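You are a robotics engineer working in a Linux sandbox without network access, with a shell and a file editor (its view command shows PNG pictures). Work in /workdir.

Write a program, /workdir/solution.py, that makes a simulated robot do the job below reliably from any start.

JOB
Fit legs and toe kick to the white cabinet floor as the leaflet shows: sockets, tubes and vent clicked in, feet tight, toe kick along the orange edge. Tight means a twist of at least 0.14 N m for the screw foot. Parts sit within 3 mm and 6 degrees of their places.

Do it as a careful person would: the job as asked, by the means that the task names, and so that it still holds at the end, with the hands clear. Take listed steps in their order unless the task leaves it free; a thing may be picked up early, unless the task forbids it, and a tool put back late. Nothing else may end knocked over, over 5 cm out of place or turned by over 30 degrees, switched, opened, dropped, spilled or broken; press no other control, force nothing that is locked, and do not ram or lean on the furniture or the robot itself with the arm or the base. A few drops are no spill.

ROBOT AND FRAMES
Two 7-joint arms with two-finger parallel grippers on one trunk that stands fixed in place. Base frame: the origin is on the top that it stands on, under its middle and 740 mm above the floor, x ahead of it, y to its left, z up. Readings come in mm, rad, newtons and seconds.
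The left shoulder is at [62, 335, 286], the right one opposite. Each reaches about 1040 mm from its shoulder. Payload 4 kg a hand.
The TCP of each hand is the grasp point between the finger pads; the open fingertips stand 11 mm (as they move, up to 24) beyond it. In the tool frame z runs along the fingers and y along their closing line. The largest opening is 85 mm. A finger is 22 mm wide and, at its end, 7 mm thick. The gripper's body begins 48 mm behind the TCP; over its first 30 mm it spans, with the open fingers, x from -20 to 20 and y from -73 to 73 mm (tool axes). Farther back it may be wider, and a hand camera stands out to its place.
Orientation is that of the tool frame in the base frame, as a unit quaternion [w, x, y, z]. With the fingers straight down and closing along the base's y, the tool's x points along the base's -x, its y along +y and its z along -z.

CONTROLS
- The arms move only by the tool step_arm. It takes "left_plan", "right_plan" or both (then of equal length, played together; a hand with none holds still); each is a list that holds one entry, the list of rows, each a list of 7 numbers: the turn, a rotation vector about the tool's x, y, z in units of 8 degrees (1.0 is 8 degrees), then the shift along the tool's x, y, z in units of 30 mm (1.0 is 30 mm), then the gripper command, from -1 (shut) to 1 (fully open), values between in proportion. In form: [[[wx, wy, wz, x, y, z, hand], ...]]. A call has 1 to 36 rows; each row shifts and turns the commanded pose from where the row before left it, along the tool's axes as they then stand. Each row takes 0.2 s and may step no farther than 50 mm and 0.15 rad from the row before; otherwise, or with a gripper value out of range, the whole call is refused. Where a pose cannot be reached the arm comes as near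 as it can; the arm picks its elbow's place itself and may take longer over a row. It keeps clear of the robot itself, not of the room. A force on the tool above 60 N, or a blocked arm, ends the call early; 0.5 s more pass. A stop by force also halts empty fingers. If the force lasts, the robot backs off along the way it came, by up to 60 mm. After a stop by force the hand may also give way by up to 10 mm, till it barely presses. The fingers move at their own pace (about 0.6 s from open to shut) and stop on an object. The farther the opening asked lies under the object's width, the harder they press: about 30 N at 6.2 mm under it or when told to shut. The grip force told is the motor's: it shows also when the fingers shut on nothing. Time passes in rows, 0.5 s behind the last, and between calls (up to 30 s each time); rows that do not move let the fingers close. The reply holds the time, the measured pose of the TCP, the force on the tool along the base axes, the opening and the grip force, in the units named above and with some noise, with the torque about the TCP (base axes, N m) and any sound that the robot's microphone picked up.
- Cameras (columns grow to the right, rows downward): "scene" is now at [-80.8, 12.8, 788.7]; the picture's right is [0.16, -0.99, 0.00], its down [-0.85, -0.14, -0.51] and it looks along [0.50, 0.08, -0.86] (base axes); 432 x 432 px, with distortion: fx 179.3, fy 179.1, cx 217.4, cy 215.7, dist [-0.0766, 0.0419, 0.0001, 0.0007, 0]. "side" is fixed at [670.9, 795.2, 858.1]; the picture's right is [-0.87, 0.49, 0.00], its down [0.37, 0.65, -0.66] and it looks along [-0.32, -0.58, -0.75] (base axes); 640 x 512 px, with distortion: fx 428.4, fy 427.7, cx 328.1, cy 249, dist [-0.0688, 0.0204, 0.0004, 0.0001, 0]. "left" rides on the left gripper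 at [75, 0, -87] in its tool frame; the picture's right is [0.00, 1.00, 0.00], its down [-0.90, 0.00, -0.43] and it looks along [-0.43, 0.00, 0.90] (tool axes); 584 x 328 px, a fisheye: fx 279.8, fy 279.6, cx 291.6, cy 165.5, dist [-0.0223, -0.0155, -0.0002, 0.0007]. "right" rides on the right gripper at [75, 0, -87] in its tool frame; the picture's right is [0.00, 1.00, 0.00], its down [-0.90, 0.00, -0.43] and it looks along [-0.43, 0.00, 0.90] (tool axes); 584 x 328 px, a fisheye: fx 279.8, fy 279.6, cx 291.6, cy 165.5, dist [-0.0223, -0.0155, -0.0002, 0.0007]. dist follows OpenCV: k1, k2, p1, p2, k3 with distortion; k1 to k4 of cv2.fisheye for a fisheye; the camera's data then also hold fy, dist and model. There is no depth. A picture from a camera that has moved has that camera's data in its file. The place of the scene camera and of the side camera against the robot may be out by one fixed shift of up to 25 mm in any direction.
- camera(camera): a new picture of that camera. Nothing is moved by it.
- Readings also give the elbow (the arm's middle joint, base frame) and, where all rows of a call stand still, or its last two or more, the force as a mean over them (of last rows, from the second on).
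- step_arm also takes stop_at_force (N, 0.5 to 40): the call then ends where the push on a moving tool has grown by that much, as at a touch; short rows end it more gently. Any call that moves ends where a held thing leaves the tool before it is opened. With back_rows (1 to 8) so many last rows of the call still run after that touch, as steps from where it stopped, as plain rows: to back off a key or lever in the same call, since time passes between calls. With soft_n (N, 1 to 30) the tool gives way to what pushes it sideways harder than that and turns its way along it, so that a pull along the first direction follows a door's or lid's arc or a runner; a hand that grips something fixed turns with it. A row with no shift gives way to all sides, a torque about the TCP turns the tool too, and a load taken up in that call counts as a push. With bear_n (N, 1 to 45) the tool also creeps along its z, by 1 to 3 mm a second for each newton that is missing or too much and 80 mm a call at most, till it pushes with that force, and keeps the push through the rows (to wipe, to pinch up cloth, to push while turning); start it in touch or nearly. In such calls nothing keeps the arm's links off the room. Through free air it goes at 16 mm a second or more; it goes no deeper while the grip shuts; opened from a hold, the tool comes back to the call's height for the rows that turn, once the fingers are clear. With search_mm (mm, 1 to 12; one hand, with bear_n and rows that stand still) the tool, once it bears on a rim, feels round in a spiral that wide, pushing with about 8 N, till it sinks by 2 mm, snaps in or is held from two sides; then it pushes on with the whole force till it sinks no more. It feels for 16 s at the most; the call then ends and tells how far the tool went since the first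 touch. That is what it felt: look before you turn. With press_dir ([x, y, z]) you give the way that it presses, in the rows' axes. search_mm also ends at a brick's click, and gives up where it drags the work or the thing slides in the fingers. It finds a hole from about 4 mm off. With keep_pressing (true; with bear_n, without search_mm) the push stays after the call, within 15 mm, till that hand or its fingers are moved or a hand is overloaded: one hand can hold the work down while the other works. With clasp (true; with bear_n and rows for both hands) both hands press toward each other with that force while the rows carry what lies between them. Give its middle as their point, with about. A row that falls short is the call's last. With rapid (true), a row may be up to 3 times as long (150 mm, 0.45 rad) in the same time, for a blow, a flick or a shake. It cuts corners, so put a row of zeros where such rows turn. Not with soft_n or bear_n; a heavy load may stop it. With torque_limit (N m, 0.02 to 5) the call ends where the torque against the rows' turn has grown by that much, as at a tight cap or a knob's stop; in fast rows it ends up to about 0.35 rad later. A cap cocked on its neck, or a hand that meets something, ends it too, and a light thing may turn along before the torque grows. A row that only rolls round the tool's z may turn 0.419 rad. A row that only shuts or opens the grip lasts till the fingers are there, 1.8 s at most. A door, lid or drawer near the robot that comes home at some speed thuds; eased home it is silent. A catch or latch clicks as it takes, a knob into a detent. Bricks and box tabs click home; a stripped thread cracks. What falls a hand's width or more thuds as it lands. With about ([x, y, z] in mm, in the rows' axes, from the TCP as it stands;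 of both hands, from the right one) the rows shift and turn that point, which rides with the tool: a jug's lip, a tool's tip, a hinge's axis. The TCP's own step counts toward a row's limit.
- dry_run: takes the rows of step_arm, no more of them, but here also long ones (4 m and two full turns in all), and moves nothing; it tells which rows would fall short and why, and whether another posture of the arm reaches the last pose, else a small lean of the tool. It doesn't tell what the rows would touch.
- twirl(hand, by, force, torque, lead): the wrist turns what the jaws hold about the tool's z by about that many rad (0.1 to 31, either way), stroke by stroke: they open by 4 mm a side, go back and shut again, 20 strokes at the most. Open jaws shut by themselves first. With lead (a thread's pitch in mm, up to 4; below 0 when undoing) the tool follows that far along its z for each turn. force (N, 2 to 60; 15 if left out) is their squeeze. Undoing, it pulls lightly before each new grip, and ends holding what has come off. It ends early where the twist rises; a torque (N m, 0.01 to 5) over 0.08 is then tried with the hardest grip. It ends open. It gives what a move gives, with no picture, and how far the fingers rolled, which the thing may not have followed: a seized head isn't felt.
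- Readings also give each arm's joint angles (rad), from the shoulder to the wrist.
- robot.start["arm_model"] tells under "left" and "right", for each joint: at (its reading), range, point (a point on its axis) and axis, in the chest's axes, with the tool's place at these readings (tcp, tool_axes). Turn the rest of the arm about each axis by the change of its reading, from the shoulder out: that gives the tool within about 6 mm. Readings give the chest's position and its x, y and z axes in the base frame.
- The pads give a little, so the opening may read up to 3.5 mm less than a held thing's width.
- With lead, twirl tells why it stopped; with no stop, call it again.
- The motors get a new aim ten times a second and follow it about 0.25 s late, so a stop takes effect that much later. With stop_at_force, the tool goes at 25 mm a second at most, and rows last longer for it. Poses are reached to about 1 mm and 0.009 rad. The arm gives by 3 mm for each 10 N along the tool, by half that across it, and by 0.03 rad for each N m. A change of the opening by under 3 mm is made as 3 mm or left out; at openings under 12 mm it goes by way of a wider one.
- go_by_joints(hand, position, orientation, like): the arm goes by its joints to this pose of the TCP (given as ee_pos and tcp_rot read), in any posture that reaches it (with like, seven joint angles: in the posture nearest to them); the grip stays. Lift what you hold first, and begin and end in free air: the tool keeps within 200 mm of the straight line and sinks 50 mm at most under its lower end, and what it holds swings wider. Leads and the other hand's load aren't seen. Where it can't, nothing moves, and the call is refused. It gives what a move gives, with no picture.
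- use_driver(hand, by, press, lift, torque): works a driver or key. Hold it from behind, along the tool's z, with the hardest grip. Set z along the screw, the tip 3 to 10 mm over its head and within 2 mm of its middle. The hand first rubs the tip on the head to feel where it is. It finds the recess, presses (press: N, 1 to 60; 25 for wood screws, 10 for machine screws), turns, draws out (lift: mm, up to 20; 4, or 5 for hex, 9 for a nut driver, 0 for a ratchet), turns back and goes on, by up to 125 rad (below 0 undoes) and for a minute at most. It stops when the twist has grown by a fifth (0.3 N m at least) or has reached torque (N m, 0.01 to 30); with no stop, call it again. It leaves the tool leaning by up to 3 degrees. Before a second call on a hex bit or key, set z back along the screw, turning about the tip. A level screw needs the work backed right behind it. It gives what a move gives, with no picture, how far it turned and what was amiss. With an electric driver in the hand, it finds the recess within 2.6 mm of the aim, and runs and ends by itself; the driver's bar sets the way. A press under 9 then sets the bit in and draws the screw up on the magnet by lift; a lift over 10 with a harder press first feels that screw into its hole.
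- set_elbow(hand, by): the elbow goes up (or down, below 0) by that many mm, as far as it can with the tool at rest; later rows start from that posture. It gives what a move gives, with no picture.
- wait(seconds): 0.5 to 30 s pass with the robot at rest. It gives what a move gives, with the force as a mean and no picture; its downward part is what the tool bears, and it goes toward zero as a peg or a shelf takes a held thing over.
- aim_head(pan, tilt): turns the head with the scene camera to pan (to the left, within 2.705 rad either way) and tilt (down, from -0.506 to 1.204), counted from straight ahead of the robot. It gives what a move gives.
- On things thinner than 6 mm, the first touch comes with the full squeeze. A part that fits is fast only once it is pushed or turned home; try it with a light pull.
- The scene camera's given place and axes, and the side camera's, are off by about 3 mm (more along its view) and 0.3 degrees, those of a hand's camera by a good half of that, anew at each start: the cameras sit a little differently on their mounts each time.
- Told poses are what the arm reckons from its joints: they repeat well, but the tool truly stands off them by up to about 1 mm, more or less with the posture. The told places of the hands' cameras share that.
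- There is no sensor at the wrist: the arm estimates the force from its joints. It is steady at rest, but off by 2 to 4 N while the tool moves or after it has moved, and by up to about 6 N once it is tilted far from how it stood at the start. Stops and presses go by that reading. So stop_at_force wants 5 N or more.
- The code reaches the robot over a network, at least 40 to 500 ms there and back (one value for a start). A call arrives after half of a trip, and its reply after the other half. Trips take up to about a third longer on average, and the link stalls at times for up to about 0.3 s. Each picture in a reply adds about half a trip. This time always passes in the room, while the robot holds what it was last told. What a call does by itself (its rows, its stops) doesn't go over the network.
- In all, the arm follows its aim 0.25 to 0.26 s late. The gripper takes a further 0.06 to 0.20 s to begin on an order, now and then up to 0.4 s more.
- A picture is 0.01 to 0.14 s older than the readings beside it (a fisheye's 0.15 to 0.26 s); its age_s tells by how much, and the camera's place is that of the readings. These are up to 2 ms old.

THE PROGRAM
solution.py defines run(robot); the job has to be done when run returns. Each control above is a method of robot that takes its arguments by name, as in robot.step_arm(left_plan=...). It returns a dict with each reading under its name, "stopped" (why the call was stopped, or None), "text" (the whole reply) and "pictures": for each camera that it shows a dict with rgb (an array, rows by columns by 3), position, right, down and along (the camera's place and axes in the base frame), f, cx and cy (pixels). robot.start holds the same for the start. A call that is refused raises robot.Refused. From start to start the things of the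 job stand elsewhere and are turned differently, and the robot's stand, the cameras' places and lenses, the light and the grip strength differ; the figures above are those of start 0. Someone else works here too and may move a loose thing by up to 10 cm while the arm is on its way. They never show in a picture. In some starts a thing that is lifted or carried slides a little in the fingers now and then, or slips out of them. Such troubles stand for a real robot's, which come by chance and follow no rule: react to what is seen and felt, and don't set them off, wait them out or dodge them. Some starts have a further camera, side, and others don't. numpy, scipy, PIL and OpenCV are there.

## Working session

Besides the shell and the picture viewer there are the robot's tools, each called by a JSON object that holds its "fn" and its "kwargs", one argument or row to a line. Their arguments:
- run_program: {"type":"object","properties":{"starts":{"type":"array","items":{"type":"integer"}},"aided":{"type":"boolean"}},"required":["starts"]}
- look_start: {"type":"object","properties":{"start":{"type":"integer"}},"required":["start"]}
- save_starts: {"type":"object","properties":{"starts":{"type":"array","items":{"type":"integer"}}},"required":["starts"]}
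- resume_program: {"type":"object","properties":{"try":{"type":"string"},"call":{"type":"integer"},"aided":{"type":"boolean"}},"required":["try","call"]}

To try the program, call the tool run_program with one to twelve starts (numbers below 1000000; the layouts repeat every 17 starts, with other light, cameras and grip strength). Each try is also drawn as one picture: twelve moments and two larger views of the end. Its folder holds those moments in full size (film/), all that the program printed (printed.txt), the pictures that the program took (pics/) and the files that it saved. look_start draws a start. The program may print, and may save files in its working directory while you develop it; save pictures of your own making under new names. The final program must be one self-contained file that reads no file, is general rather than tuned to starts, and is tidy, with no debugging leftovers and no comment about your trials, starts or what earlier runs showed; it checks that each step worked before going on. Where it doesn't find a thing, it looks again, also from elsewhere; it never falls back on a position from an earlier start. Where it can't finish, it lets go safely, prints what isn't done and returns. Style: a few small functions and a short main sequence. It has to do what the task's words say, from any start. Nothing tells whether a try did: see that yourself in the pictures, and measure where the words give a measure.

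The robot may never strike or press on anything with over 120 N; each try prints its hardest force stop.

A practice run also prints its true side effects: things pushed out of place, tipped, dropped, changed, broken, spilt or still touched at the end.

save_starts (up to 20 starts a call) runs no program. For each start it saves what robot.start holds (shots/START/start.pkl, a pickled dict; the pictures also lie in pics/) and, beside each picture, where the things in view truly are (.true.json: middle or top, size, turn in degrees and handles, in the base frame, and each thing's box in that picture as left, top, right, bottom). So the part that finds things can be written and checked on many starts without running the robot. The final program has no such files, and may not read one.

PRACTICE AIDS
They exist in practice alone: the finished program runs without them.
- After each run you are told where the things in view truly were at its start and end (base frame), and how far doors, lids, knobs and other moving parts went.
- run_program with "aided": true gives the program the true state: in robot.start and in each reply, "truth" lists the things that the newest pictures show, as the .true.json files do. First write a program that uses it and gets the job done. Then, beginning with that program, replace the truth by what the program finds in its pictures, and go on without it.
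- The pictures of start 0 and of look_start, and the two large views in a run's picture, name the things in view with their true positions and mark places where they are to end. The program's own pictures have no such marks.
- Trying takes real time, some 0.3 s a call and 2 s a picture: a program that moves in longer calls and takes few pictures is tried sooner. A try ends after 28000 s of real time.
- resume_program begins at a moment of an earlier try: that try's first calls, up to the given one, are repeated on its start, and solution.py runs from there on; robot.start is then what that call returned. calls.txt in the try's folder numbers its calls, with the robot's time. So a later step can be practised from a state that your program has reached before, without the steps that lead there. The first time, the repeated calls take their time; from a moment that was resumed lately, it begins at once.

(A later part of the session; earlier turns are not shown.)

```bash
cd /workdir && cat src/e_find.py src/g_place.py
```

```text
# ---------------------------------------------------------------- finding things

PIXEL = 3.0
EVIDENCE = {0: (1, -0.6, -1.5), HOLLOW: (-1, 1, -1), DARK: (-1, 1, -1), LIGHT: (-1, -0.3, 1), METAL: (-1, 0.3, 1),
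            WHITE: (-1, -1, 1)}   # what ground, dark and light say for a shade; 0 is the margin round a part


def level_points(cells, z):
    return np.concatenate([cells, (z + 0 * cells[..., 0])[..., None]], -1)


@lru_cache(None)
def stencil(kind, rest, yaw):
    """The part as seen from above: for each layer of height, what each cell says for it."""
    pose = frame(yaw=yaw) @ kind.rests[rest]
    reach = np.ceil(abs(apply(pose, kind.points)[:, :2]).max(0) / PIXEL) + 4
    cells = level_points(PIXEL * lattice(*(np.arange(-n, n + 1) for n in reach)), 0)
    eye = apply(inv(pose), np.array([[0, 0, 1e5]]))[0]
    depth, shades = kind.cast(eye, unit(apply(inv(pose), cells) - eye))
    heights = np.where(shades, 1e5 - depth, -1).astype(np.float32)
    margin = np.where(cv2.dilate(heights, disc(1)) < 0, cv2.dilate(heights, disc(3)), -1)
    heights = np.where(shades, heights, margin)
    shades[shades == HOLLOW] = DARK if kind is not PANEL else WHITE
    weights = np.zeros(shades.shape + (3,), np.float32)
    for shade in np.unique(shades):
        group = (shades == shade) & (heights >= 0)
        weights[group] = np.array(EVIDENCE[shade]) / group.sum() / len(np.unique(shades))
    layers = 8 * np.round(heights / 8)
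    return {z: weights * (layers == z)[..., None] for z in np.unique(layers[heights >= 0])}


def best_views(views, thing, count=3):
    """The views that show the thing largest, from above and with the least in the way."""
    def merit(view):
        sight = view.eye - thing.middle
        shown = sample(view.free, view.project(thing.points[::7])[None]).mean()
        return shown ** 2 * sight[2] ** 2 / norm(sight) ** 4
    merits = np.array([merit(view) for view in views])
    return [views[i] for i in np.argsort(-merits)[:count] if merits[i] >= 0.15 * merits.max()]


def support_under(panel, points):
    """The height of the table or the cabinet floor under the points."""
    if panel is None:
        return np.zeros(points.shape[:-1])
    return PANEL_TOP * (abs((points[..., :2] - panel[:2, 3]) @ panel[:2, :2]) < (113, 180)).all(-1)


class Search:
    """A search for parts in a stretch of the table, in the views laid over each other at several heights."""

    def __init__(self, views, panel, low, high):
        self.views, self.layers = views, {}
        self.cells = lattice(*(np.arange(a, b, PIXEL) for a, b in zip(low, high)))
        self.support = support_under(panel, self.cells)

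    def layer(self, z):
        if z not in self.layers:
            points, total = level_points(self.cells, self.support + z), 1e-4
            for view in self.views:
                distance = norm(view.eye - points, axis=-1)
                weight = ((view.eye[2] - points[..., 2]) / distance) ** 6 * (400 / distance) ** 2
                total = total + weight[..., None] * sample(view.classes, view.project(points))
            self.layers[z] = (total[..., :3] / (total[..., 3:] + 0.02)).astype(np.float32)
        return self.layers[z]

    def scores(self, kind, rest, yaw):
        total = 0
        for z, weights in stencil(kind, rest, yaw).items():
            rows, columns = np.array(weights.shape[:2]) // 2
            layer = cv2.copyMakeBorder(self.layer(z), rows, rows, columns, columns, cv2.BORDER_CONSTANT)
            total = total + cv2.matchTemplate(layer, weights, cv2.TM_CCORR)
        return total

    def find(self, kind, count, barred=False, doubt=0.0):
        """Likely places of the part as (merit, thing), up to count for each resting pose.

        barred: cells to leave out. doubt: what a rare resting pose loses in merit; None leaves those out.
        """
        size, found = np.ptp(kind.points, axis=0).max(), []
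        for rest, (_, _, rarity) in enumerate(kind.leans):
            if rarity != USUAL and doubt is None:
                continue
            best, headings = np.full(self.support.shape, -1.0), np.zeros(self.support.shape)
            for yaw in kind.yaws(kind.rests[rest], 5 if size > 100 else 15):
                scores = np.where(barred, -1, self.scores(kind, rest, yaw))
                best, headings = np.maximum(best, scores), np.where(scores > best, yaw, headings)
            for _ in range(count):
                cell = np.unravel_index(best.argmax(), best.shape)
                if best[cell] < 0.12:
                    break
                pose = frame(*self.cells[cell], self.support[cell], headings[cell])
                thing = Thing(kind, pose @ kind.rests[rest], belief=float(rest == 0))
                views = best_views(self.views, thing)
                for spread in ((5, 5, 2) if size > 200 else (3, 3, 7), (1.5, 1.5, 1.5)):
                    thing.pose, share = fit_resting(views, thing, spread)
                found.append((best[cell] + share - (0 if rarity == USUAL else doubt), thing))
                best[norm(self.cells - self.cells[cell], axis=-1) < 28] = -1
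        return sorted(found, key=lambda entry: -entry[0])


def footprint(thing, cells, margin):
    """Which cells of an even grid lie under the thing, or within the margin of it."""
    size = cells[1, 0, 0] - cells[0, 0, 0]
    mask = np.zeros(cells.shape[:2], np.uint8)
    corners = np.round((thing.points[:, :2] - cells[0, 0]) / size).astype(np.int32)
    cv2.fillConvexPoly(mask, cv2.convexHull(corners[:, ::-1].copy()), 1)
    return cv2.dilate(mask, disc(margin / size)) > 0


def disc(radius):
    return cv2.getStructuringElement(cv2.MORPH_ELLIPSE, (2 * round(radius) + 1,) * 2)


def overlap(a, b):
    """Whether two things cannot both be where they are thought to be."""
    def depth(one, two):
        points = apply(inv(two.pose) @ one.pose, np.vstack([one.kind.middle, one.kind.points]))
        return (np.ptp(two.kind.points, axis=0) / 2 - abs(points - two.kind.middle)).min(1).max()
    return norm(a.middle - b.middle) < 220 and max(depth(a, b), depth(b, a)) > 7


def alike(a, b):
    return a.kind is b.kind and norm(a.middle - b.middle) < 8 and abs(a.pose[2, 2] - b.pose[2, 2]) < 0.2


def orange_side_first(views, panel):
    """The cabinet floor's pose, turned so that the orange edge lies toward its -x."""
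    def orange(x):
        edge = apply(panel, lattice([x - 2, x, x + 2], np.arange(-70, 71, 10), [9, PANEL_TOP]).reshape(1, -1, 3))
        return sum((sample(view.warmth * view.free, view.project(edge)) > 0.8).sum() for view in views)
    return panel if orange(-113) >= orange(113) else panel @ frame(yaw=180)


def bare_cells(views, panel):
    """Which cells of the relief some view shows as bare table or cabinet floor."""
    cells = Relief.cells()
    points = level_points(cells, support_under(panel, cells) + 2)
    bare = np.zeros(Relief.SHAPE, bool)
    for view in views:
        steep = unit(view.eye - points)[..., 2] > 0.6
        bare |= steep & (sample(view.classes[..., 0].copy(), view.project(points)) > 0.6)
    return bare


def table_and_leaflet(bare):
    """The cells of the table, and those under the leaflet: the one wide thing on it that is not the cabinet floor."""
    def filled(mask):
        count, labels, stats, _ = cv2.connectedComponentsWithStats(mask)
        if count < 2:
            return mask > 0
        largest = cv2.findNonZero((labels == 1 + stats[1:, cv2.CC_STAT_AREA].argmax()).astype(np.uint8))
        return cv2.fillConvexPoly(np.zeros_like(mask), cv2.convexHull(largest), 1) > 0

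    table = filled(cv2.morphologyEx(bare.astype(np.uint8), cv2.MORPH_OPEN, disc(3)))
    hidden = (table & ~bare).astype(np.uint8)
    return table, filled(cv2.morphologyEx(hidden, cv2.MORPH_OPEN, np.ones((45, 130), np.uint8)))


# ---------------------------------------------------------------- the workplace

CAMERA = frame(75, 0, -87, pitch=-25.4)     # about where a hand's camera sits in the tool frame; it looks along z
TABLE = (-100, -790), (760, 790)            # the corners of the stretch in which parts may lie
COUNTS = {BOARD: 1, SOCKET: 4, CLIP: 2, TUBE: 4, FOOT: 4, VENT: 1}
SURVEY = {"left": [(570, 170), (330, 170), (90, 170), (90, 510), (330, 510), (570, 510)],
          "right": [(90, -510), (330, -510), (570, -510), (570, -170), (330, -170), (90, -170)]}


class Workplace:
    """What is known of the table, and the moves that keep clear of all that is on it."""

    def __init__(self, controls):
        self.robot = Robot(controls)
        self.mounts = {}        # for each hand, its camera's pose in the tool frame
        self.panel = None
        self.loose = []
        self.doubted = []       # parts that were not there at a closer look, or could not be grasped
        self.fitted = []        # (kind, pose in the cabinet floor's frame)
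        self.surveys = 0
        cells = Relief.cells()
        self.fixed = np.where((abs(cells[..., 1]) < 30) & (cells[..., 0] < 22), 900, 0).astype(np.float32)
        for arm in self.robot.arms.values():
            self.fixed[norm(cells - arm.points[0, :2], axis=-1) < 49] = arm.shoulder[2] + 55
        self.fixed = Relief(self.fixed, [Thing(Kind("mast", MAST[:2], []), np.eye(4))]).heights
        self.clutter = np.full(Relief.SHAPE, 110, np.float32)      # heights to reckon with until the table is seen
        self.leaflet = np.where(cells[..., 0] > 470, 295, 0).astype(np.float32)
        self.barred = self.leaflet      # above zero where no part can lie
        self.parks = {hand: arm.reach(frame(*arm.shoulder[:2] * [3, 1.8], 340, pitch=180)[None])[0][0]
                      for hand, arm in self.robot.arms.items()}
        self.waypoints = {hand: self.robot.angles(hand) for hand in HANDS}      # the last that each arm has reached

    def fitted_things(self):
        return [Thing(kind, self.panel @ pose) for kind, pose in self.fitted]

    def relief(self, without=None, floor=0):
        things = [] if self.panel is None else [Thing(PANEL, self.panel), *self.fitted_things(), *self.loose]
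        heights = np.max([self.fixed, self.clutter, self.leaflet], axis=0).clip(floor)
        return Relief(heights, [thing for thing in things if thing is not without])

    def arms(self, hands=HANDS):
        """Each arm, with the skeleton of the other one when that is parked."""
        arms = self.robot.arms
        return {hand: (arms[hand], arms[other(hand)].skeleton(self.parks[other(hand)])) for hand in hands}

    def cloud(self, hand):
        """Points round the gripper, in the tool frame."""
        return gripper_points(round(self.robot.width(hand)), 6.0)

    def travel(self, hand, posture):
        """Take the hand to the posture along a free path; if it is hemmed in, by way of the last waypoint."""
        robot, last = self.robot, self.waypoints[hand]
        room = self.relief(floor=45), self.cloud(hand), robot.skeleton(other(hand))
        path = Paths(robot.arms[hand], robot.angles(hand), posture, *room).shortest()
        if not path and norm(robot.arms[hand].forward(last)[0][:3, 3] - robot.pose(hand)[:3, 3]) < 100:
            onward = Paths(robot.arms[hand], last, posture, *room).shortest()
            path = onward and [last, *onward]
        if not path:
            raise Trouble("no free way for the arm")
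        for waypoint in path:
            stopped = robot.swing(hand, waypoint)
            if stopped:
                raise Trouble(f"the arm stopped on its way: {stopped}")
            self.waypoints[hand] = waypoint

    def raise_hands(self):
        for hand in HANDS:
            self.robot.nudge(hand, z=max(0, 350 - self.robot.pose(hand)[2, 3]), stride=40)

    def park(self, hand):
        posture = np.r_[self.parks[hand][:6], np.clip(self.robot.angles(hand)[6], -2.8, 2.8)]
        arm = self.robot.arms[hand]
        if norm(arm.spine(posture) - arm.spine(self.robot.angles(hand)), axis=1).max() > 60:
            self.travel(hand, posture)

    def look(self, hand):
        robot = self.robot
        robot.call("wait", seconds=0.5)
        robot.call("camera", camera=hand)
        picture, tool = robot.reading["pictures"][hand], robot.pose(hand)
        mount = self.mounts.setdefault(hand, inv(tool) @ told_pose(picture))
        return View(picture, hand, tool @ mount, robot_clouds(robot), self.panel)

    def look_from(self, hand, tools, penalties=0.0):
        """A view from the nearest of these tool poses that the hand can take, or None."""
        robot, relief = self.robot, self.relief()
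        arm = robot.arms[hand]
        postures, good = arm.reach(tools)
        good &= link_room(arm, postures, relief, robot.skeleton(other(hand))) > 0
        good &= relief.clearance(tools, self.cloud(hand)) > 15
        if not good.any():
            return None
        costs = abs(postures - robot.angles(hand)).max(1) + penalties
        self.travel(hand, postures[np.where(good, costs, np.inf).argmin()])
        return self.look(hand)

    def look_down(self, hand, spot, tilt=8):
        """A view down from the spot, with the picture's long side along its y if possible.

        tilt: by about how many degrees the camera looks aside, away from the fingers.
        """
        yaws, leans, rises = lattice(np.arange(0, 360, 20), (0, 16), (0, 35, 70)).reshape(-1, 3).T
        tools = np.array([spot @ frame(0, 0, rise, yaw, 180 + tilt - lean) @ inv(CAMERA)
                          for yaw, lean, rise in zip(yaws, leans, rises)])
        return self.look_from(hand, tools, 2 * abs(np.sin(np.radians(yaws))) + leans / 16 + rises / 30)

    def look_over(self):
        """Views of the whole table, from other places than the last time."""
        views, (ahead, aside) = [], ((0, 0), (-40, 60), (30, -60))[self.surveys % 3]
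        self.surveys += 1
        for hand in HANDS:
            self.park(other(hand))
            views += filter(None, [self.look_down(hand, frame(x + ahead, y + aside, 470)) for x, y in SURVEY[hand]])
        return views

    def get_bearings(self):
        """Find the cabinet floor and all else on the table; returns whether that has worked."""
        self.raise_hands()
        views = self.look_over()
        found = Search(views, None, *TABLE).find(PANEL, 3)
        if not found or found[0][0] < 0.9:
            return False
        self.panel = orange_side_first(views, found[0][1].pose)
        self.take_stock(views)
        self.calibrate_cameras(views)
        return True

    def take_stock(self, views):
        """Note the loose parts that the views show, the leaflet and whatever else stands on the table."""
        for view in views:
            view.lay_panel(self.panel)
        bare, cells = bare_cells(views, self.panel), Relief.cells()
        table, leaflet = table_and_leaflet(bare | footprint(Thing(PANEL, self.panel), cells, 12))
        search = Search(views, self.panel, *TABLE)
        self.barred = (leaflet | ~table).astype(np.float32)
        barred = Relief(self.barred, []).height(search.cells) > 0
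        wanted = {kind: count - [k for k, _ in self.fitted].count(kind) for kind, count in COUNTS.items()}
        found = [entry for kind, count in wanted.items() if count
                 for entry in search.find(kind, count + 3, barred, 0.25 if self.loose else None)]
        self.loose = []
        for merit, thing in self.ranked(found):
            if merit > 0.7 and wanted[thing.kind] and self.has_room(thing):
                wanted[thing.kind] -= 1
                self.loose.append(thing)
        for thing in [Thing(PANEL, self.panel), *self.loose]:
            bare |= footprint(thing, cells, 10) & (thing.kind is not BOARD)     # the toe kick's stand stays
        height = 95 if wanted[BOARD] else 29     # a toe kick that was not found may be among the rest
        self.clutter = height * cv2.morphologyEx((~bare).astype(np.float32), cv2.MORPH_OPEN, disc(3))
        slope = np.minimum(10 + 1.85 * Relief.CELL * np.cumsum(leaflet, axis=0), 300) * leaflet
        self.leaflet = slope.astype(np.float32)

    def ranked(self, found, loss=0.15):
        """The finds as (merit, thing), best first, with a loss of merit for each time that the like was doubted."""
        found = [(merit - loss * sum(alike(thing, doubt) for doubt in self.doubted), thing) for merit, thing in found]
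        return sorted(found, key=lambda entry: -entry[0])

    def has_room(self, thing):
        return not any(overlap(thing, known) for known in self.known())

    def calibrate_cameras(self, far_views):
        """Correct the mounts of both cameras by close views of the cabinet floor from opposite sides."""
        views = []
        for hand in reversed(HANDS):
            self.park(other(hand))
            for heading in (0, 180):
                turns, rises = lattice((0, -20, 20), (0, 40, 80)).reshape(-1, 2).T
                tools = np.array([self.panel @ frame(0, 0, 130 + rise, heading + turn, 180)
                                  for turn, rise in zip(turns, rises)])
                views += filter(None, [self.look_from(hand, tools, abs(turns) / 20 + rises / 20)])
        views += best_views(far_views, Thing(PANEL, self.panel), 4)
        self.panel, corrections = calibrate(views, self.panel)
        self.mounts = {hand: mount @ corrections[hand] for hand, mount in self.mounts.items()}

    def assembly(self, kinds=tuple(COUNTS)):
        """The cabinet floor with the parts of these kinds that are fitted to it, as one thing."""
        solids = [solid.moved(pose) for kind, pose in self.fitted if kind in kinds for solid in kind.solids]
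        return Thing(Kind("cabinet floor", PANEL.solids + solids, []), self.panel)

    def follow_panel(self, view):
        """Correct the cabinet floor's pose by this view; returns how far it has moved."""
        before = self.panel
        fits = [fit_resting([view], self.assembly(), spread) for spread in ((1.5, 1.5, 0.5), (8, 8, 3))]
        pose, share = fits[fits[1][1] > fits[0][1] + 0.08]
        self.panel = pose if share > 0.28 else self.seek_panel(view.hand)
        return norm(apply(self.panel, PANEL_FACE) - apply(before, PANEL_FACE), axis=1).max()

    def seek_panel(self, hand):
        """Look for the cabinet floor from high above, after it has been moved."""
        view = self.look_down(hand, shifted(self.panel, z=470))
        if view is None:
            raise Trouble("the cabinet floor is not where it was")
        assembly, shifts = self.assembly().kind, lattice(*2 * [np.arange(-100, 101, 25)], [0]).reshape(-1, 3)
        fits = [fit_resting([view], Thing(assembly, shifted(self.panel, *shift)), (10, 10, 6)) for shift in shifts]
        return max(fits, key=lambda entry: entry[1])[0]

    def known(self, without=None):
        return [thing for thing in self.loose + self.fitted_things() if thing is not without]

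    def look_round(self, thing):
        """Close views of the thing from up to three sides, by the nearer hand."""
        hand = min(HANDS, key=lambda hand: norm(self.robot.arms[hand].shoulder - thing.middle))
        self.park(other(hand))
        self.robot.grip(hand, 85)
        turns, leans, rises = lattice((0, -25, 25, -50, 50), (-10, 10, -30), (0, 40, 80)).reshape(-1, 3).T
        penalties = abs(turns) / 25 + abs(leans + 10) / 20 + rises / 20
        top, views = frame(*thing.middle[:2], thing.points[:, 2].max()), []
        self.loose.append(thing)
        for side in (0, 120, 240):
            tools = np.array([top @ frame(yaw=side + turn, pitch=180 + lean) @ frame(z=-85 - rise)
                              for turn, lean, rise in zip(turns, leans, rises)])
            with suppress(Trouble):
                views += filter(None, [self.look_from(hand, tools, penalties)])
        self.loose.remove(thing)
        return views

    def find_near(self, views, kind, place, reach, count):
        """Likely places of a part that is not known yet within reach of the place, as (merit, thing), best first."""
        corners = place[:2] + (reach + kind.radius + 15) * np.array([[-1], [1]])
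        search = Search(views, self.panel, *np.clip(corners, *TABLE))
        barred = (Relief(self.barred, []).height(search.cells) > 0) | (norm(search.cells - place[:2], axis=-1) > reach)
        for thing in self.known() if reach > 100 else ():
            barred |= footprint(thing, search.cells, 6)
        return self.ranked(search.find(kind, count, barred, 0.1))

    def inspect(self, guesses):
        """Look closely at the place of the first guess and note the part that lies there; returns whether one does."""
        views, first = self.look_round(guesses[0]), guesses[0]
        if views:
            for view in views:
                view.scene = self.known()
            guesses = guesses + [thing for _, thing in self.find_near(views, first.kind, first.middle, 35, 1)]
            for merit, thing in self.ranked(likely_poses(views, guesses), 0.04):
                if merit > 0.3 and not any(alike(thing, known) for known in self.known()):
                    self.loose.append(thing)
                    return True
        self.doubted.append(first)
        return False

    def pick_out(self, views, kind, place, reach):
        """Inspect the likeliest places for a part that the views show; returns whether one is found."""
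        guesses = [thing for merit, thing in self.find_near(views, kind, place, reach, 4) if merit > 0.3]
        for _ in range(3):
            near = [guess for guess in guesses if norm(guess.middle - guesses[0].middle) < 40]
            guesses = [guess for guess in guesses if guess not in near]
            if near and self.inspect(near[:2]):
                return True
        return False

    def seek(self, hand, kind, place):
        """Look for a part that has gone from the place: first round about it, then everywhere."""
        views = list(filter(None, [self.look_down(hand, frame(*place[:2] + (0, side), 340)) for side in (-60, 60)]))
        if not (views and self.pick_out(views, kind, place, 200)):
            self.seek_everywhere(kind)

    def seek_everywhere(self, kind):
        views = self.look_over()
        self.take_stock(views)
        if sum(thing.kind is kind for thing in self.known()) < COUNTS[kind]:
            self.pick_out(views, kind, np.mean(TABLE, axis=0), 900)

    def missing(self, view):
        """The loose parts near the camera in whose place the view shows bare ground."""
        def gone(thing):
            classes = sample(view.classes, view.project(thing.points)[None])[0].mean(0)
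            return norm(thing.middle - view.eye) < 330 and classes[3] > 0.6 and classes[0] > 0.7 * classes[3]
        return list(filter(gone, self.loose))
```

```bash
cd /workdir && cat src/[a-h]_*.py > solution.py && python3 -m py_compile solution.py && wc -l solution.py && (python3 -m pyflakes solution.py 2>/dev/null; awk 'length>120' solution.py | wc -l); grep -n "open(\|truth\|pickle" solution.py; cp solution.py tidy_v1.py
```

```text
1904 solution.py
0
```

{"fn": "run_program", "kwargs": {
  "starts": [200,201,202,203,204,205,206,207,208,209],
  "aided": false
}}

```text
start 200: the program ran to its end; ended at 1626 s after 468 calls; force stops 0; side effects: none; picture: runs/035_start200/film.png
truly, at the start (base frame, mm): cabinet floor middle [274.0, 170.0, 9.0], turned -90.0 degrees; toe kick clip middle [414.0, 416.0, 14.0], turned -97.0 degrees; toe kick clip middle [470.0, 553.0, 14.0], turned -88.0 degrees; toe kick board middle [465.0, -120.0, 50.0], turned -90.0 degrees; leg socket middle [118.0, 437.0, 19.0], turned 156.0 degrees; leg tube middle [435.0, 142.0, 15.0], turned -9.0 degrees; screw foot middle [80.0, 208.0, 22.0], turned -82.0 degrees; leg socket middle [145.0, 550.0, 19.0], turned 48.0 degrees; leg tube middle [120.0, 23.0, 15.0], turned -71.0 degrees; screw foot middle [250.0, -292.0, 22.0], turned -114.0 degrees; leg socket middle [224.0, 519.0, 19.0], turned 89.0 degrees; leg tube middle [208.0, -72.0, 15.0], turned 29.0 degrees; screw foot middle [416.0, -305.0, 22.0], turned 3.0 degrees; leg socket middle [295.0, 399.0, 19.0], turned -61.0 degrees; leg tube middle [-3.0, -128.0, 15.0], turned -166.0 degrees; screw foot middle [383.0, -163.0, 22.0], turned -90.0 degrees
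truly, at the end (base frame, mm): cabinet floor middle [275.0, 170.0, 9.0], turned -91.0 degrees; toe kick clip middle [205.0, 45.0, 32.0], turned -91.0 degrees; toe kick clip middle [208.0, 296.0, 32.0], turned -91.0 degrees; toe kick board middle [178.0, 171.0, 66.0], turned 89.0 degrees; leg socket middle [218.0, 296.0, 26.0], turned 89.0 degrees; leg tube middle [217.0, 295.0, 62.0], turned -90.0 degrees; screw foot middle [334.0, 294.0, 93.0], turned -126.0 degrees; leg socket middle [215.0, 46.0, 26.0], turned -1.0 degrees; leg tube middle [215.0, 46.0, 62.0], turned -121.0 degrees; screw foot middle [333.0, 44.0, 93.0], turned -125.0 degrees; leg socket middle [333.0, 44.0, 26.0], turned 89.0 degrees; leg tube middle [333.0, 44.0, 62.0], turned -137.0 degrees; screw foot middle [217.0, 295.0, 93.0], turned 49.0 degrees; leg socket middle [335.0, 294.0, 26.0], turned -91.0 degrees; leg tube middle [335.0, 294.0, 62.0], turned -105.0 degrees; screw foot middle [215.0, 45.0, 93.0], turned -74.0 degrees
All parts are fitted.

start 201: the program ran to its end; ended at 1513 s after 469 calls; force stops 0; side effects: none; picture: runs/035_start201/film.png
truly, at the start (base frame, mm): cabinet floor middle [324.0, 120.0, 9.0], turned -90.0 degrees; toe kick clip middle [428.0, 369.0, 14.0], turned 2.0 degrees; toe kick clip middle [376.0, 532.0, 14.0], turned 43.0 degrees; toe kick board middle [515.0, -170.0, 50.0], turned -90.0 degrees; leg socket middle [157.0, 122.0, 19.0], turned -73.0 degrees; leg tube middle [160.0, -248.0, 15.0], turned 144.0 degrees; screw foot middle [288.0, -202.0, 22.0], turned -96.0 degrees; leg socket middle [283.0, 373.0, 19.0], turned 106.0 degrees; leg tube middle [170.0, -64.0, 15.0], turned 61.0 degrees; screw foot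 middle [356.0, -279.0, 22.0], turned 21.0 degrees; leg socket middle [165.0, 350.0, 19.0], turned -17.0 degrees; leg tube middle [101.0, -164.0, 15.0], turned 11.0 degrees; screw foot middle [433.0, -147.0, 22.0], turned -90.0 degrees; leg socket middle [58.0, 165.0, 19.0], turned -95.0 degrees; leg tube middle [342.0, -390.0, 15.0], turned 102.0 degrees; screw foot middle [574.0, -166.0, 22.0], turned -134.0 degrees
truly, at the end (base frame, mm): cabinet floor middle [323.0, 120.0, 9.0], turned -91.0 degrees; toe kick clip middle [253.0, -3.0, 32.0], turned -91.0 degrees; toe kick clip middle [257.0, 247.0, 32.0], turned -91.0 degrees; toe kick board middle [226.0, 123.0, 66.0], turned -91.0 degrees; leg socket middle [263.0, -4.0, 26.0], turned -91.0 degrees; leg tube middle [264.0, -4.0, 62.0], turned 45.0 degrees; screw foot middle [381.0, -6.0, 93.0], turned -79.0 degrees; leg socket middle [385.0, 245.0, 26.0], turned 89.0 degrees; leg tube middle [385.0, 245.0, 62.0], turned -105.0 degrees; screw foot middle [264.0, -4.0, 93.0], turned 84.0 degrees; leg socket middle [267.0, 246.0, 26.0], turned -1.0 degrees; leg tube middle [381.0, -6.0, 62.0], turned -121.0 degrees; screw foot middle [385.0, 246.0, 93.0], turned 2.0 degrees; leg socket middle [381.0, -5.0, 26.0], turned 179.0 degrees; leg tube middle [267.0, 246.0, 62.0], turned 43.0 degrees; screw foot middle [267.0, 246.0, 93.0], turned -109.0 degrees
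All parts are fitted.

start 202: the program ran to its end; ended at 1406 s after 452 calls; force stops 0; side effects: none; picture: runs/035_start202/film.png
truly, at the start (base frame, mm): cabinet floor middle [253.0, -40.0, 9.0], turned -93.0 degrees; toe kick clip middle [168.0, 267.0, 14.0], turned -77.0 degrees; toe kick clip middle [383.0, 348.0, 14.0], turned -79.0 degrees; toe kick board middle [465.0, -320.0, 50.0], turned -90.0 degrees; leg socket middle [32.0, 209.0, 19.0], turned -5.0 degrees; leg tube middle [238.0, -275.0, 15.0], turned 4.0 degrees; screw foot middle [394.0, -421.0, 22.0], turned 44.0 degrees; leg socket middle [538.0, 395.0, 19.0], turned 144.0 degrees; leg tube middle [576.0, -320.0, 15.0], turned -82.0 degrees; screw foot middle [307.0, -419.0, 22.0], turned -174.0 degrees; leg socket middle [271.0, 218.0, 19.0], turned 20.0 degrees; leg tube middle [334.0, -526.0, 15.0], turned -177.0 degrees; screw foot middle [512.0, -364.0, 22.0], turned 95.0 degrees; leg socket middle [375.0, 231.0, 19.0], turned -146.0 degrees; leg tube middle [220.0, -462.0, 15.0], turned -53.0 degrees; screw foot middle [200.0, -348.0, 22.0], turned 17.0 degrees
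truly, at the end (base frame, mm): cabinet floor middle [253.0, -42.0, 9.0], turned -94.0 degrees; toe kick clip middle [194.0, 89.0, 32.0], turned -94.0 degrees; toe kick clip middle [175.0, -162.0, 32.0], turned -94.0 degrees; toe kick board middle [156.0, -35.0, 66.0], turned -94.0 degrees; leg socket middle [185.0, -162.0, 26.0], turned 176.0 degrees; leg tube middle [302.0, -171.0, 62.0], turned -64.0 degrees; screw foot middle [204.0, 88.0, 93.0], turned 56.0 degrees; leg socket middle [204.0, 88.0, 26.0], turned 86.0 degrees; leg tube middle [185.0, -162.0, 62.0], turned 115.0 degrees; screw foot middle [302.0, -170.0, 93.0], turned -71.0 degrees; leg socket middle [302.0, -171.0, 26.0], turned 86.0 degrees; leg tube middle [204.0, 88.0, 62.0], turned 160.0 degrees; screw foot middle [322.0, 78.0, 93.0], turned -148.0 degrees; leg socket middle [322.0, 78.0, 26.0], turned 176.0 degrees; leg tube middle [322.0, 78.0, 62.0], turned -51.0 degrees; screw foot middle [185.0, -162.0, 93.0], turned -31.0 degrees
Trying again: the fingers did not get hold of the socket.
All parts are fitted.

start 203: the program ran to its end; ended at 1428 s after 406 calls; force stops 0; side effects: none; picture: runs/035_start203/film.png
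truly, at the start (base frame, mm): cabinet floor middle [293.0, -211.0, 9.0], turned -94.0 degrees; toe kick clip middle [435.0, 114.0, 14.0], turned 100.0 degrees; toe kick clip middle [531.0, 275.0, 14.0], turned 7.0 degrees; toe kick board middle [515.0, -470.0, 50.0], turned -90.0 degrees; leg socket middle [148.0, 57.0, 19.0], turned 121.0 degrees; leg tube middle [166.0, -463.0, 15.0], turned -2.0 degrees; screw foot middle [439.0, -609.0, 22.0], turned 94.0 degrees; leg socket middle [199.0, 206.0, 19.0], turned 54.0 degrees; leg tube middle [275.0, -621.0, 15.0], turned 59.0 degrees; screw foot middle [328.0, -447.0, 22.0], turned -90.0 degrees; leg socket middle [480.0, -197.0, 19.0], turned -159.0 degrees; leg tube middle [123.0, -611.0, 15.0], turned 155.0 degrees; screw foot middle [349.0, -654.0, 22.0], turned 88.0 degrees; leg socket middle [293.0, 135.0, 19.0], turned -15.0 degrees; leg tube middle [259.0, -525.0, 15.0], turned -61.0 degrees; screw foot middle [576.0, -352.0, 22.0], turned -33.0 degrees
truly, at the end (base frame, mm): cabinet floor middle [287.0, -210.0, 9.0], turned -96.0 degrees; toe kick clip middle [204.0, -326.0, 32.0], turned -97.0 degrees; toe kick clip middle [234.0, -77.0, 32.0], turned -97.0 degrees; toe kick board middle [191.0, -198.0, 66.0], turned -97.0 degrees; leg socket middle [360.0, -92.0, 26.0], turned 174.0 degrees; leg tube middle [243.0, -79.0, 62.0], turned 113.0 degrees; screw foot middle [361.0, -92.0, 93.0], turned -152.0 degrees; leg socket middle [215.0, -327.0, 26.0], turned 84.0 degrees; leg tube middle [361.0, -92.0, 62.0], turned -35.0 degrees; screw foot middle [333.0, -341.0, 94.0], turned -51.0 degrees; leg socket middle [332.0, -341.0, 26.0], turned 174.0 degrees; leg tube middle [215.0, -327.0,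 62.0], turned -6.0 degrees; screw foot middle [243.0, -78.0, 93.0], turned -112.0 degrees; leg socket middle [243.0, -79.0, 26.0], turned -6.0 degrees; leg tube middle [332.0, -341.0, 62.0], turned 37.0 degrees; screw foot middle [215.0, -327.0, 93.0], turned 7.0 degrees
All parts are fitted.

start 204: the program ran to its end; ended at 2404 s after 740 calls; force stops 0; side effects: none; picture: runs/035_start204/film.png
truly, at the start (base frame, mm): cabinet floor middle [350.0, 147.0, 9.0], turned -82.0 degrees; toe kick clip middle [420.0, 456.0, 14.0], turned 112.0 degrees; toe kick clip middle [396.0, 645.0, 14.0], turned -13.0 degrees; toe kick board middle [515.0, -170.0, 50.0], turned -90.0 degrees; leg socket middle [137.0, 174.0, 19.0], turned -8.0 degrees; leg tube middle [265.0, -236.0, 15.0], turned -38.0 degrees; screw foot middle [138.0, -153.0, 22.0], turned 24.0 degrees; leg socket middle [135.0, 435.0, 19.0], turned 111.0 degrees; leg tube middle [136.0, 81.0, 15.0], turned -136.0 degrees; screw foot middle [211.0, -371.0, 22.0], turned -49.0 degrees; leg socket middle [162.0, 336.0, 19.0], turned 75.0 degrees; leg tube middle [244.0, -116.0, 15.0], turned 134.0 degrees; screw foot middle [369.0, -283.0, 22.0], turned -63.0 degrees; leg socket middle [256.0, 416.0, 19.0], turned 129.0 degrees; leg tube middle [311.0, -140.0, 15.0], turned 79.0 degrees; screw foot middle [364.0, -383.0, 22.0], turned -57.0 degrees
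truly, at the end (base frame, mm): cabinet floor middle [349.0, 147.0, 9.0], turned -86.0 degrees; toe kick clip middle [288.0, 17.0, 32.0], turned -87.0 degrees; toe kick clip middle [273.0, 267.0, 32.0], turned -87.0 degrees; toe kick board middle [252.0, 140.0, 66.0], turned -86.0 degrees; leg socket middle [299.0, 18.0, 26.0], turned -86.0 degrees; leg tube middle [400.0, 275.0, 62.0], turned -116.0 degrees; screw foot middle [400.0, 275.0, 93.0], turned 31.0 degrees; leg socket middle [417.0, 26.0, 26.0], turned -86.0 degrees; leg tube middle [283.0, 268.0, 62.0], turned -56.0 degrees; screw foot middle [283.0, 268.0, 93.0], turned -26.0 degrees; leg socket middle [283.0, 268.0, 26.0], turned 94.0 degrees; leg tube middle [299.0, 18.0, 62.0], turned -132.0 degrees; screw foot middle [417.0, 26.0, 93.0], turned 3.0 degrees; leg socket middle [401.0, 275.0, 26.0], turned 94.0 degrees; leg tube middle [417.0, 26.0, 62.0], turned -132.0 degrees; screw foot middle [299.0, 18.0, 93.0], turned -6.0 degrees
Trying again: the arm stopped on its way: stopped (left hand): the held thing left the tool; the commanded pose is now the measured one.
Trying again: the arm stopped on its way: stopped (left hand): the held thing left the tool; the commanded pose is now the measured one.
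Trying again: the vent has slipped out.
Trying again: the arm stopped on its way: stopped (left hand): the held thing left the tool; the commanded pose is now the measured one.
Trying again: the vent did not click.
Trying again: the fingers did not get hold of the vent.
All parts are fitted.

start 205: the program ran to its end; ended at 3355 s after 1078 calls; force stops 0; side effects: none; picture: runs/035_start205/film.png
truly, at the start (base frame, mm): cabinet floor middle [274.0, 170.0, 9.0], turned -90.0 degrees; toe kick clip middle [345.0, 504.0, 14.0], turned 86.0 degrees; toe kick clip middle [481.0, 585.0, 14.0], turned 40.0 degrees; toe kick board middle [465.0, -120.0, 50.0], turned -90.0 degrees; leg socket middle [50.0, 485.0, 19.0], turned 24.0 degrees; leg tube middle [222.0, -342.0, 15.0], turned 129.0 degrees; screw foot middle [102.0, 6.0, 22.0], turned -31.0 degrees; leg socket middle [162.0, 483.0, 19.0], turned 128.0 degrees; leg tube middle [62.0, -96.0, 15.0], turned -82.0 degrees; screw foot middle [520.0, -83.0, 22.0], turned 15.0 degrees; leg socket middle [104.0, 221.0, 19.0], turned -161.0 degrees; leg tube middle [159.0, -85.0, 15.0], turned -62.0 degrees; screw foot middle [263.0, -77.0, 22.0], turned 162.0 degrees; leg socket middle [257.0, 464.0, 19.0], turned 101.0 degrees; leg tube middle [100.0, -205.0, 15.0], turned -26.0 degrees; screw foot middle [330.0, -252.0, 22.0], turned -170.0 degrees
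truly, at the end (base frame, mm): cabinet floor middle [273.0, 171.0, 9.0], turned -89.0 degrees; toe kick clip middle [204.0, 295.0, 32.0], turned -89.0 degrees; toe kick clip middle [207.0, 46.0, 32.0], turned -89.0 degrees; toe kick board middle [177.0, 170.0, 66.0], turned 91.0 degrees; leg socket middle [334.0, 47.0, 26.0], turned -89.0 degrees; leg tube middle [214.0, 295.0, 62.0], turned -81.0 degrees; screw foot middle [214.0, 295.0, 93.0], turned -102.0 degrees; leg socket middle [216.0, 46.0, 27.0], turned -179.0 degrees; leg tube middle [216.0, 46.0, 63.0], turned -120.0 degrees; screw foot middle [333.0, 298.0, 94.0], turned 33.0 degrees; leg socket middle [214.0, 296.0, 26.0], turned -179.0 degrees; leg tube middle [334.0, 47.0, 62.0], turned -120.0 degrees; screw foot middle [216.0, 46.0, 94.0], turned 165.0 degrees; leg socket middle [332.0, 297.0, 27.0], turned 91.0 degrees; leg tube middle [333.0, 298.0, 63.0], turned -89.0 degrees; screw foot middle [334.0, 47.0, 94.0], turned -166.0 degrees
Trying again: the arm stopped on its way: stopped (left hand): the held thing left the tool; the commanded pose is now the measured one.
Trying again: the arm stopped on its way: stopped (right hand): the held thing left the tool; the commanded pose is now the measured one.
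Trying again: the fingers did not get hold of the vent.
Trying again: the fingers did not get hold of the vent.
Trying again: the fingers did not get hold of the vent.
Trying again: the fingers did not get hold of the vent.
Trying again: the fingers did not get hold of the vent.
Trying again: the fingers did not get hold of the vent.
Trying again: no way to grasp a vent.
Trying again: no way to grasp a vent.
Trying again: no way to grasp a vent.
Not finished: a vent could not be fitted. Not fitted: vent x1.

start 206: the program ran to its end; ended at 1597 s after 461 calls; force stops 0; side effects: none; picture: runs/035_start206/film.png
truly, at the start (base frame, mm): cabinet floor middle [338.0, -11.0, 9.0], turned -87.0 degrees; toe kick clip middle [425.0, 284.0, 14.0], turned -85.0 degrees; toe kick clip middle [566.0, 394.0, 14.0], turned 1.0 degrees; toe kick board middle [515.0, -270.0, 50.0], turned -90.0 degrees; leg socket middle [86.0, 139.0, 19.0], turned 51.0 degrees; leg tube middle [317.0, -506.0, 15.0], turned -125.0 degrees; screw foot middle [139.0, 15.0, 22.0], turned -159.0 degrees; leg socket middle [194.0, 324.0, 19.0], turned 10.0 degrees; leg tube middle [577.0, -142.0, 15.0], turned -9.0 degrees; screw foot middle [22.0, -234.0, 22.0], turned 43.0 degrees; leg socket middle [317.0, 276.0, 19.0], turned 163.0 degrees; leg tube middle [217.0, -424.0, 15.0], turned -124.0 degrees; screw foot middle [76.0, -110.0, 22.0], turned 169.0 degrees; leg socket middle [321.0, 359.0, 19.0], turned 94.0 degrees; leg tube middle [161.0, -259.0, 15.0], turned 144.0 degrees; screw foot middle [361.0, -384.0, 22.0], turned 64.0 degrees
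truly, at the end (base frame, mm): cabinet floor middle [337.0, -11.0, 9.0], turned -88.0 degrees; toe kick clip middle [273.0, -138.0, 32.0], turned -88.0 degrees; toe kick clip middle [266.0, 112.0, 32.0], turned -88.0 degrees; toe kick board middle [241.0, -14.0, 66.0], turned -88.0 degrees; leg socket middle [400.0, -134.0, 26.0], turned 92.0 degrees; leg tube middle [393.0, 116.0, 62.0], turned -88.0 degrees; screw foot middle [274.0, 112.0, 93.0], turned -133.0 degrees; leg socket middle [282.0, -137.0, 26.0], turned 2.0 degrees; leg tube middle [275.0, 112.0, 62.0], turned -103.0 degrees; screw foot middle [392.0, 116.0, 93.0], turned 116.0 degrees; leg socket middle [393.0, 116.0, 26.0], turned 92.0 degrees; leg tube middle [283.0, -137.0, 62.0], turned -13.0 degrees; screw foot middle [283.0, -137.0, 93.0], turned -173.0 degrees; leg socket middle [275.0, 112.0, 26.0], turned 92.0 degrees; leg tube middle [400.0, -135.0, 62.0], turned 59.0 degrees; screw foot middle [400.0, -135.0, 93.0], turned 141.0 degrees
All parts are fitted.

start 207: the program ran to its end; ended at 1558 s after 490 calls; force stops 0; side effects: none; picture: runs/035_start207/film.png
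truly, at the start (base frame, mm): cabinet floor middle [341.0, -185.0, 9.0], turned -90.0 degrees; toe kick clip middle [441.0, 105.0, 14.0], turned -90.0 degrees; toe kick clip middle [364.0, 198.0, 14.0], turned -91.0 degrees; toe kick board middle [515.0, -470.0, 50.0], turned -90.0 degrees; leg socket middle [111.0, 69.0, 19.0], turned -74.0 degrees; leg tube middle [91.0, -475.0, 15.0], turned 46.0 degrees; screw foot middle [606.0, -441.0, 22.0], turned 140.0 degrees; leg socket middle [233.0, 62.0, 19.0], turned 144.0 degrees; leg tube middle [255.0, -577.0, 15.0], turned -52.0 degrees; screw foot middle [431.0, -616.0, 22.0], turned -148.0 degrees; leg socket middle [316.0, 50.0, 19.0], turned 91.0 degrees; leg tube middle [160.0, -691.0, 15.0], turned 175.0 degrees; screw foot middle [329.0, -680.0, 22.0], turned 173.0 degrees; leg socket middle [425.0, 288.0, 19.0], turned -47.0 degrees; leg tube middle [317.0, -516.0, 38.0], turned 146.0 degrees; screw foot middle [288.0, -414.0, 22.0], turned 73.0 degrees
truly, at the end (base frame, mm): cabinet floor middle [334.0, -185.0, 9.0], turned -87.0 degrees; toe kick clip middle [258.0, -63.0, 32.0], turned -87.0 degrees; toe kick clip middle [272.0, -314.0, 32.0], turned -86.0 degrees; toe kick board middle [236.0, -190.0, 66.0], turned 93.0 degrees; leg socket middle [283.0, -312.0, 26.0], turned 3.0 degrees; leg tube middle [283.0, -313.0, 62.0], turned -103.0 degrees; screw foot middle [387.0, -57.0, 93.0], turned 144.0 degrees; leg socket middle [387.0, -57.0, 26.0], turned -177.0 degrees; leg tube middle [269.0, -63.0, 62.0], turned 108.0 degrees; screw foot middle [269.0, -63.0, 93.0], turned -38.0 degrees; leg socket middle [269.0, -63.0, 26.0], turned 93.0 degrees; leg tube middle [387.0, -57.0, 62.0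], turned 107.0 degrees; screw foot middle [400.0, -305.0, 93.0], turned -166.0 degrees; leg socket middle [400.0, -306.0, 26.0], turned 3.0 degrees; leg tube middle [400.0, -306.0, 62.0], turned 149.0 degrees; screw foot middle [283.0, -313.0, 93.0], turned 124.0 degrees
All parts are fitted.

start 208: the program ran to its end; ended at 1734 s after 510 calls; force stops 0; side effects: none; picture: runs/035_start208/film.png
truly, at the start (base frame, mm): cabinet floor middle [274.0, 170.0, 9.0], turned -90.0 degrees; toe kick clip middle [342.0, 417.0, 14.0], turned -163.0 degrees; toe kick clip middle [466.0, 532.0, 14.0], turned 88.0 degrees; toe kick board middle [465.0, -120.0, 50.0], turned -90.0 degrees; leg socket middle [148.0, 609.0, 19.0], turned -127.0 degrees; leg tube middle [349.0, -358.0, 15.0], turned -147.0 degrees; screw foot middle [598.0, -75.0, 22.0], turned 90.0 degrees; leg socket middle [254.0, 449.0, 19.0], turned -161.0 degrees; leg tube middle [91.0, 108.0, 15.0], turned -104.0 degrees; screw foot middle [262.0, -156.0, 22.0], turned 91.0 degrees; leg socket middle [330.0, 559.0, 19.0], turned 169.0 degrees; leg tube middle [174.0, -54.0, 15.0], turned -73.0 degrees; screw foot middle [521.0, -28.0, 22.0], turned -116.0 degrees; leg socket middle [109.0, 439.0, 19.0], turned -72.0 degrees; leg tube middle [424.0, -250.0, 15.0], turned 86.0 degrees; screw foot middle [383.0, -163.0, 22.0], turned -90.0 degrees
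truly, at the end (base frame, mm): cabinet floor middle [284.0, 175.0, 9.0], turned -93.0 degrees; toe kick clip middle [221.0, 303.0, 32.0], turned -93.0 degrees; toe kick clip middle [209.0, 53.0, 32.0], turned -93.0 degrees; toe kick board middle [187.0, 179.0, 66.0], turned -93.0 degrees; leg socket middle [337.0, 47.0, 26.0], turned -93.0 degrees; leg tube middle [349.0, 297.0, 62.0], turned -152.0 degrees; screw foot middle [337.0, 47.0, 93.0], turned 104.0 degrees; leg socket middle [219.0, 53.0, 26.0], turned 177.0 degrees; leg tube middle [232.0, 302.0, 62.0], turned -92.0 degrees; screw foot middle [232.0, 301.0, 93.0], turned 46.0 degrees; leg socket middle [349.0, 296.0, 26.0], turned 177.0 degrees; leg tube middle [337.0, 47.0, 62.0], turned -139.0 degrees; screw foot middle [349.0, 297.0, 93.0], turned -85.0 degrees; leg socket middle [232.0, 302.0, 26.0], turned 177.0 degrees; leg tube middle [219.0, 52.0, 62.0], turned -62.0 degrees; screw foot middle [219.0, 52.0, 93.0], turned -77.0 degrees
All parts are fitted.

start 209: the program ran to its end; ended at 1705 s after 521 calls; force stops 0; side effects: none; picture: runs/035_start209/film.png
truly, at the start (base frame, mm): cabinet floor middle [324.0, 20.0, 9.0], turned -90.0 degrees; toe kick clip middle [398.0, 256.0, 14.0], turned -80.0 degrees; toe kick clip middle [408.0, 417.0, 14.0], turned 60.0 degrees; toe kick board middle [515.0, -270.0, 50.0], turned -90.0 degrees; leg socket middle [155.0, 407.0, 19.0], turned -158.0 degrees; leg tube middle [380.0, -393.0, 15.0], turned -44.0 degrees; screw foot middle [99.0, 58.0, 22.0], turned 123.0 degrees; leg socket middle [295.0, 311.0, 19.0], turned 24.0 degrees; leg tube middle [213.0, -255.0, 15.0], turned -158.0 degrees; screw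 foot middle [567.0, -135.0, 22.0], turned 98.0 degrees; leg socket middle [44.0, 214.0, 19.0], turned -33.0 degrees; leg tube middle [303.0, -482.0, 15.0], turned -30.0 degrees; screw foot middle [243.0, -395.0, 22.0], turned 136.0 degrees; leg socket middle [157.0, 171.0, 19.0], turned -63.0 degrees; leg tube middle [593.0, -394.0, 15.0], turned -57.0 degrees; screw foot middle [606.0, -223.0, 22.0], turned 35.0 degrees
truly, at the end (base frame, mm): cabinet floor middle [321.0, 21.0, 9.0], turned -91.0 degrees; toe kick clip middle [255.0, 147.0, 32.0], turned -91.0 degrees; toe kick clip middle [251.0, -104.0, 32.0], turned -91.0 degrees; toe kick board middle [224.0, 23.0, 66.0], turned -91.0 degrees; leg socket middle [261.0, -103.0, 26.0], turned -91.0 degrees; leg tube middle [265.0, 147.0, 62.0], turned -75.0 degrees; screw foot middle [265.0, 146.0, 93.0], turned 80.0 degrees; leg socket middle [383.0, 145.0, 26.0], turned -1.0 degrees; leg tube middle [261.0, -103.0, 62.0], turned 74.0 degrees; screw foot middle [383.0, 144.0, 93.0], turned 176.0 degrees; leg socket middle [378.0, -105.0, 26.0], turned 179.0 degrees; leg tube middle [383.0, 145.0, 62.0], turned -152.0 degrees; screw foot middle [262.0, -102.0, 93.0], turned 122.0 degrees; leg socket middle [265.0, 147.0, 26.0], turned -91.0 degrees; leg tube middle [378.0, -105.0, 62.0], turned 104.0 degrees; screw foot middle [378.0, -105.0, 93.0], turned 82.0 degrees
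Trying again: the arm stopped on its way: stopped (left hand): the held thing left the tool; the commanded pose is now the measured one.
All parts are fitted.
```

View /workdir/runs/035_start205/film.png

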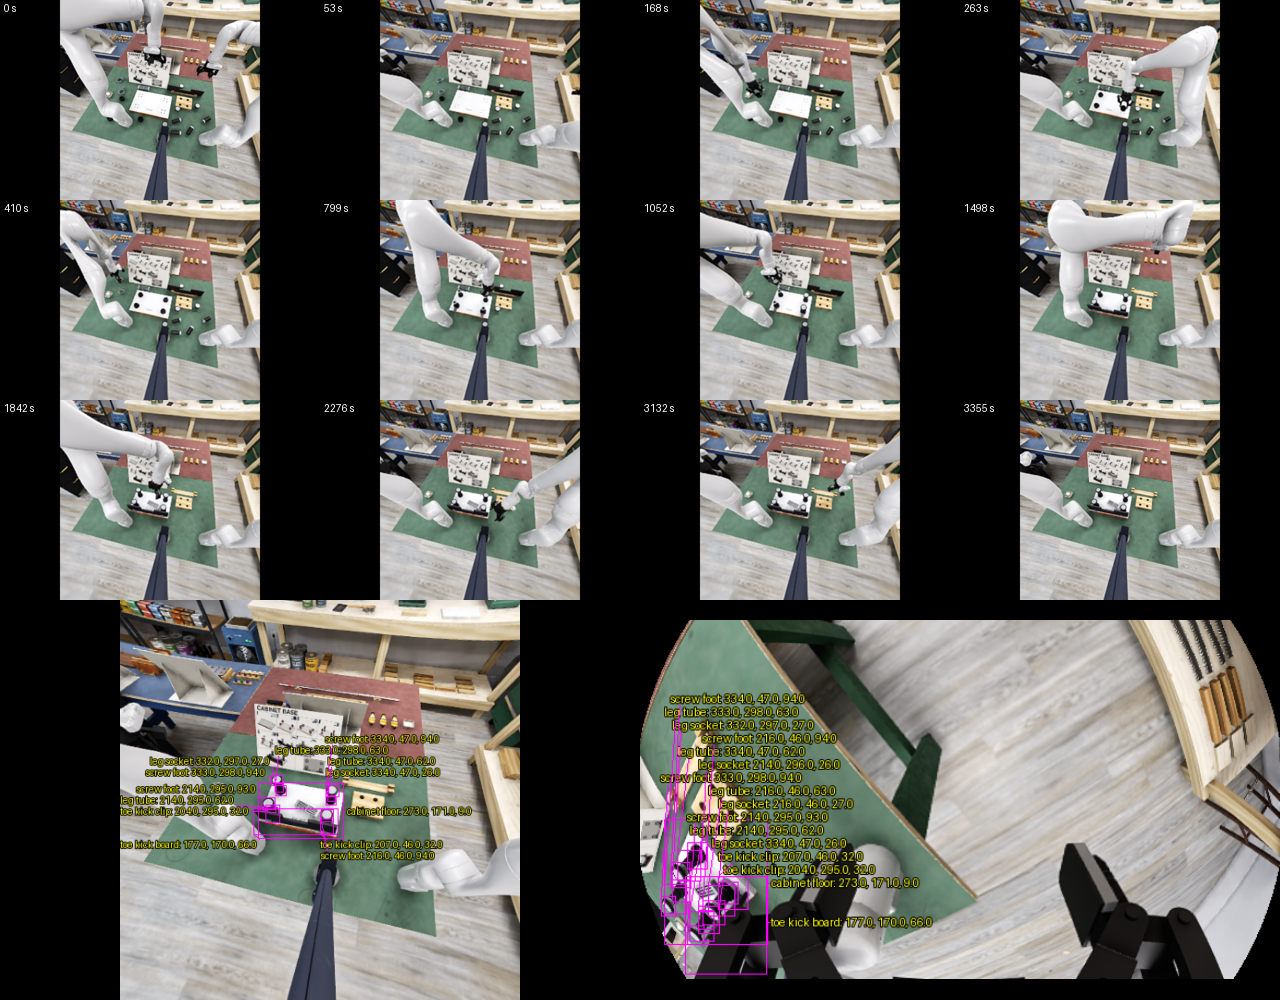

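```bash
cd /workdir && ls runs/035_start205 runs/035_start205/film; ls runs/035_start205/pics | wc -l; wc -l runs/035_start205/calls.txt; grep -n "left the tool" runs/035_start205/calls.txt | cut -c1-200; sed -n 440,470p runs/035_start205/calls.txt | cut -c1-220
```

```text
runs/035_start205:
calls.txt
film
film.png
pics
printed.txt
solution.py

runs/035_start205/film:
00_0s.png
01_53s.png
02_168s.png
03_263s.png
04_410s.png
05_799s.png
06_1052s.png
07_1498s.png
08_1842s.png
09_2276s.png
10_3132s.png
11_3355s.png
470
1074 runs/035_start205/calls.txt
440 1497.6 s go_by_joints
441 1501.5 s go_by_joints
442 1502.7 s wait
443 1503.0 s camera
444 1511.7 s go_by_joints
445 1513.0 s wait
446 1513.2 s camera
447 1516.8 s step_arm
448 1519.1 s step_arm
449 1520.5 s step_arm
450 1522.7 s step_arm
451 1524.3 s step_arm
452 1526.0 s go_by_joints
453 1530.2 s go_by_joints
454 1534.3 s go_by_joints
455 1536.2 s go_by_joints
456 1537.5 s wait
457 1537.8 s camera
458 1541.8 s step_arm
459 1543.2 s step_arm
460 1546.3 s step_arm
461 1547.6 s wait
462 1547.9 s camera
463 1553.3 s go_by_joints
464 1554.5 s wait
465 1554.8 s camera
466 1558.4 s step_arm
467 1560.8 s step_arm
468 1562.2 s step_arm
469 1564.3 s step_arm
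470 1565.7 s step_arm
```

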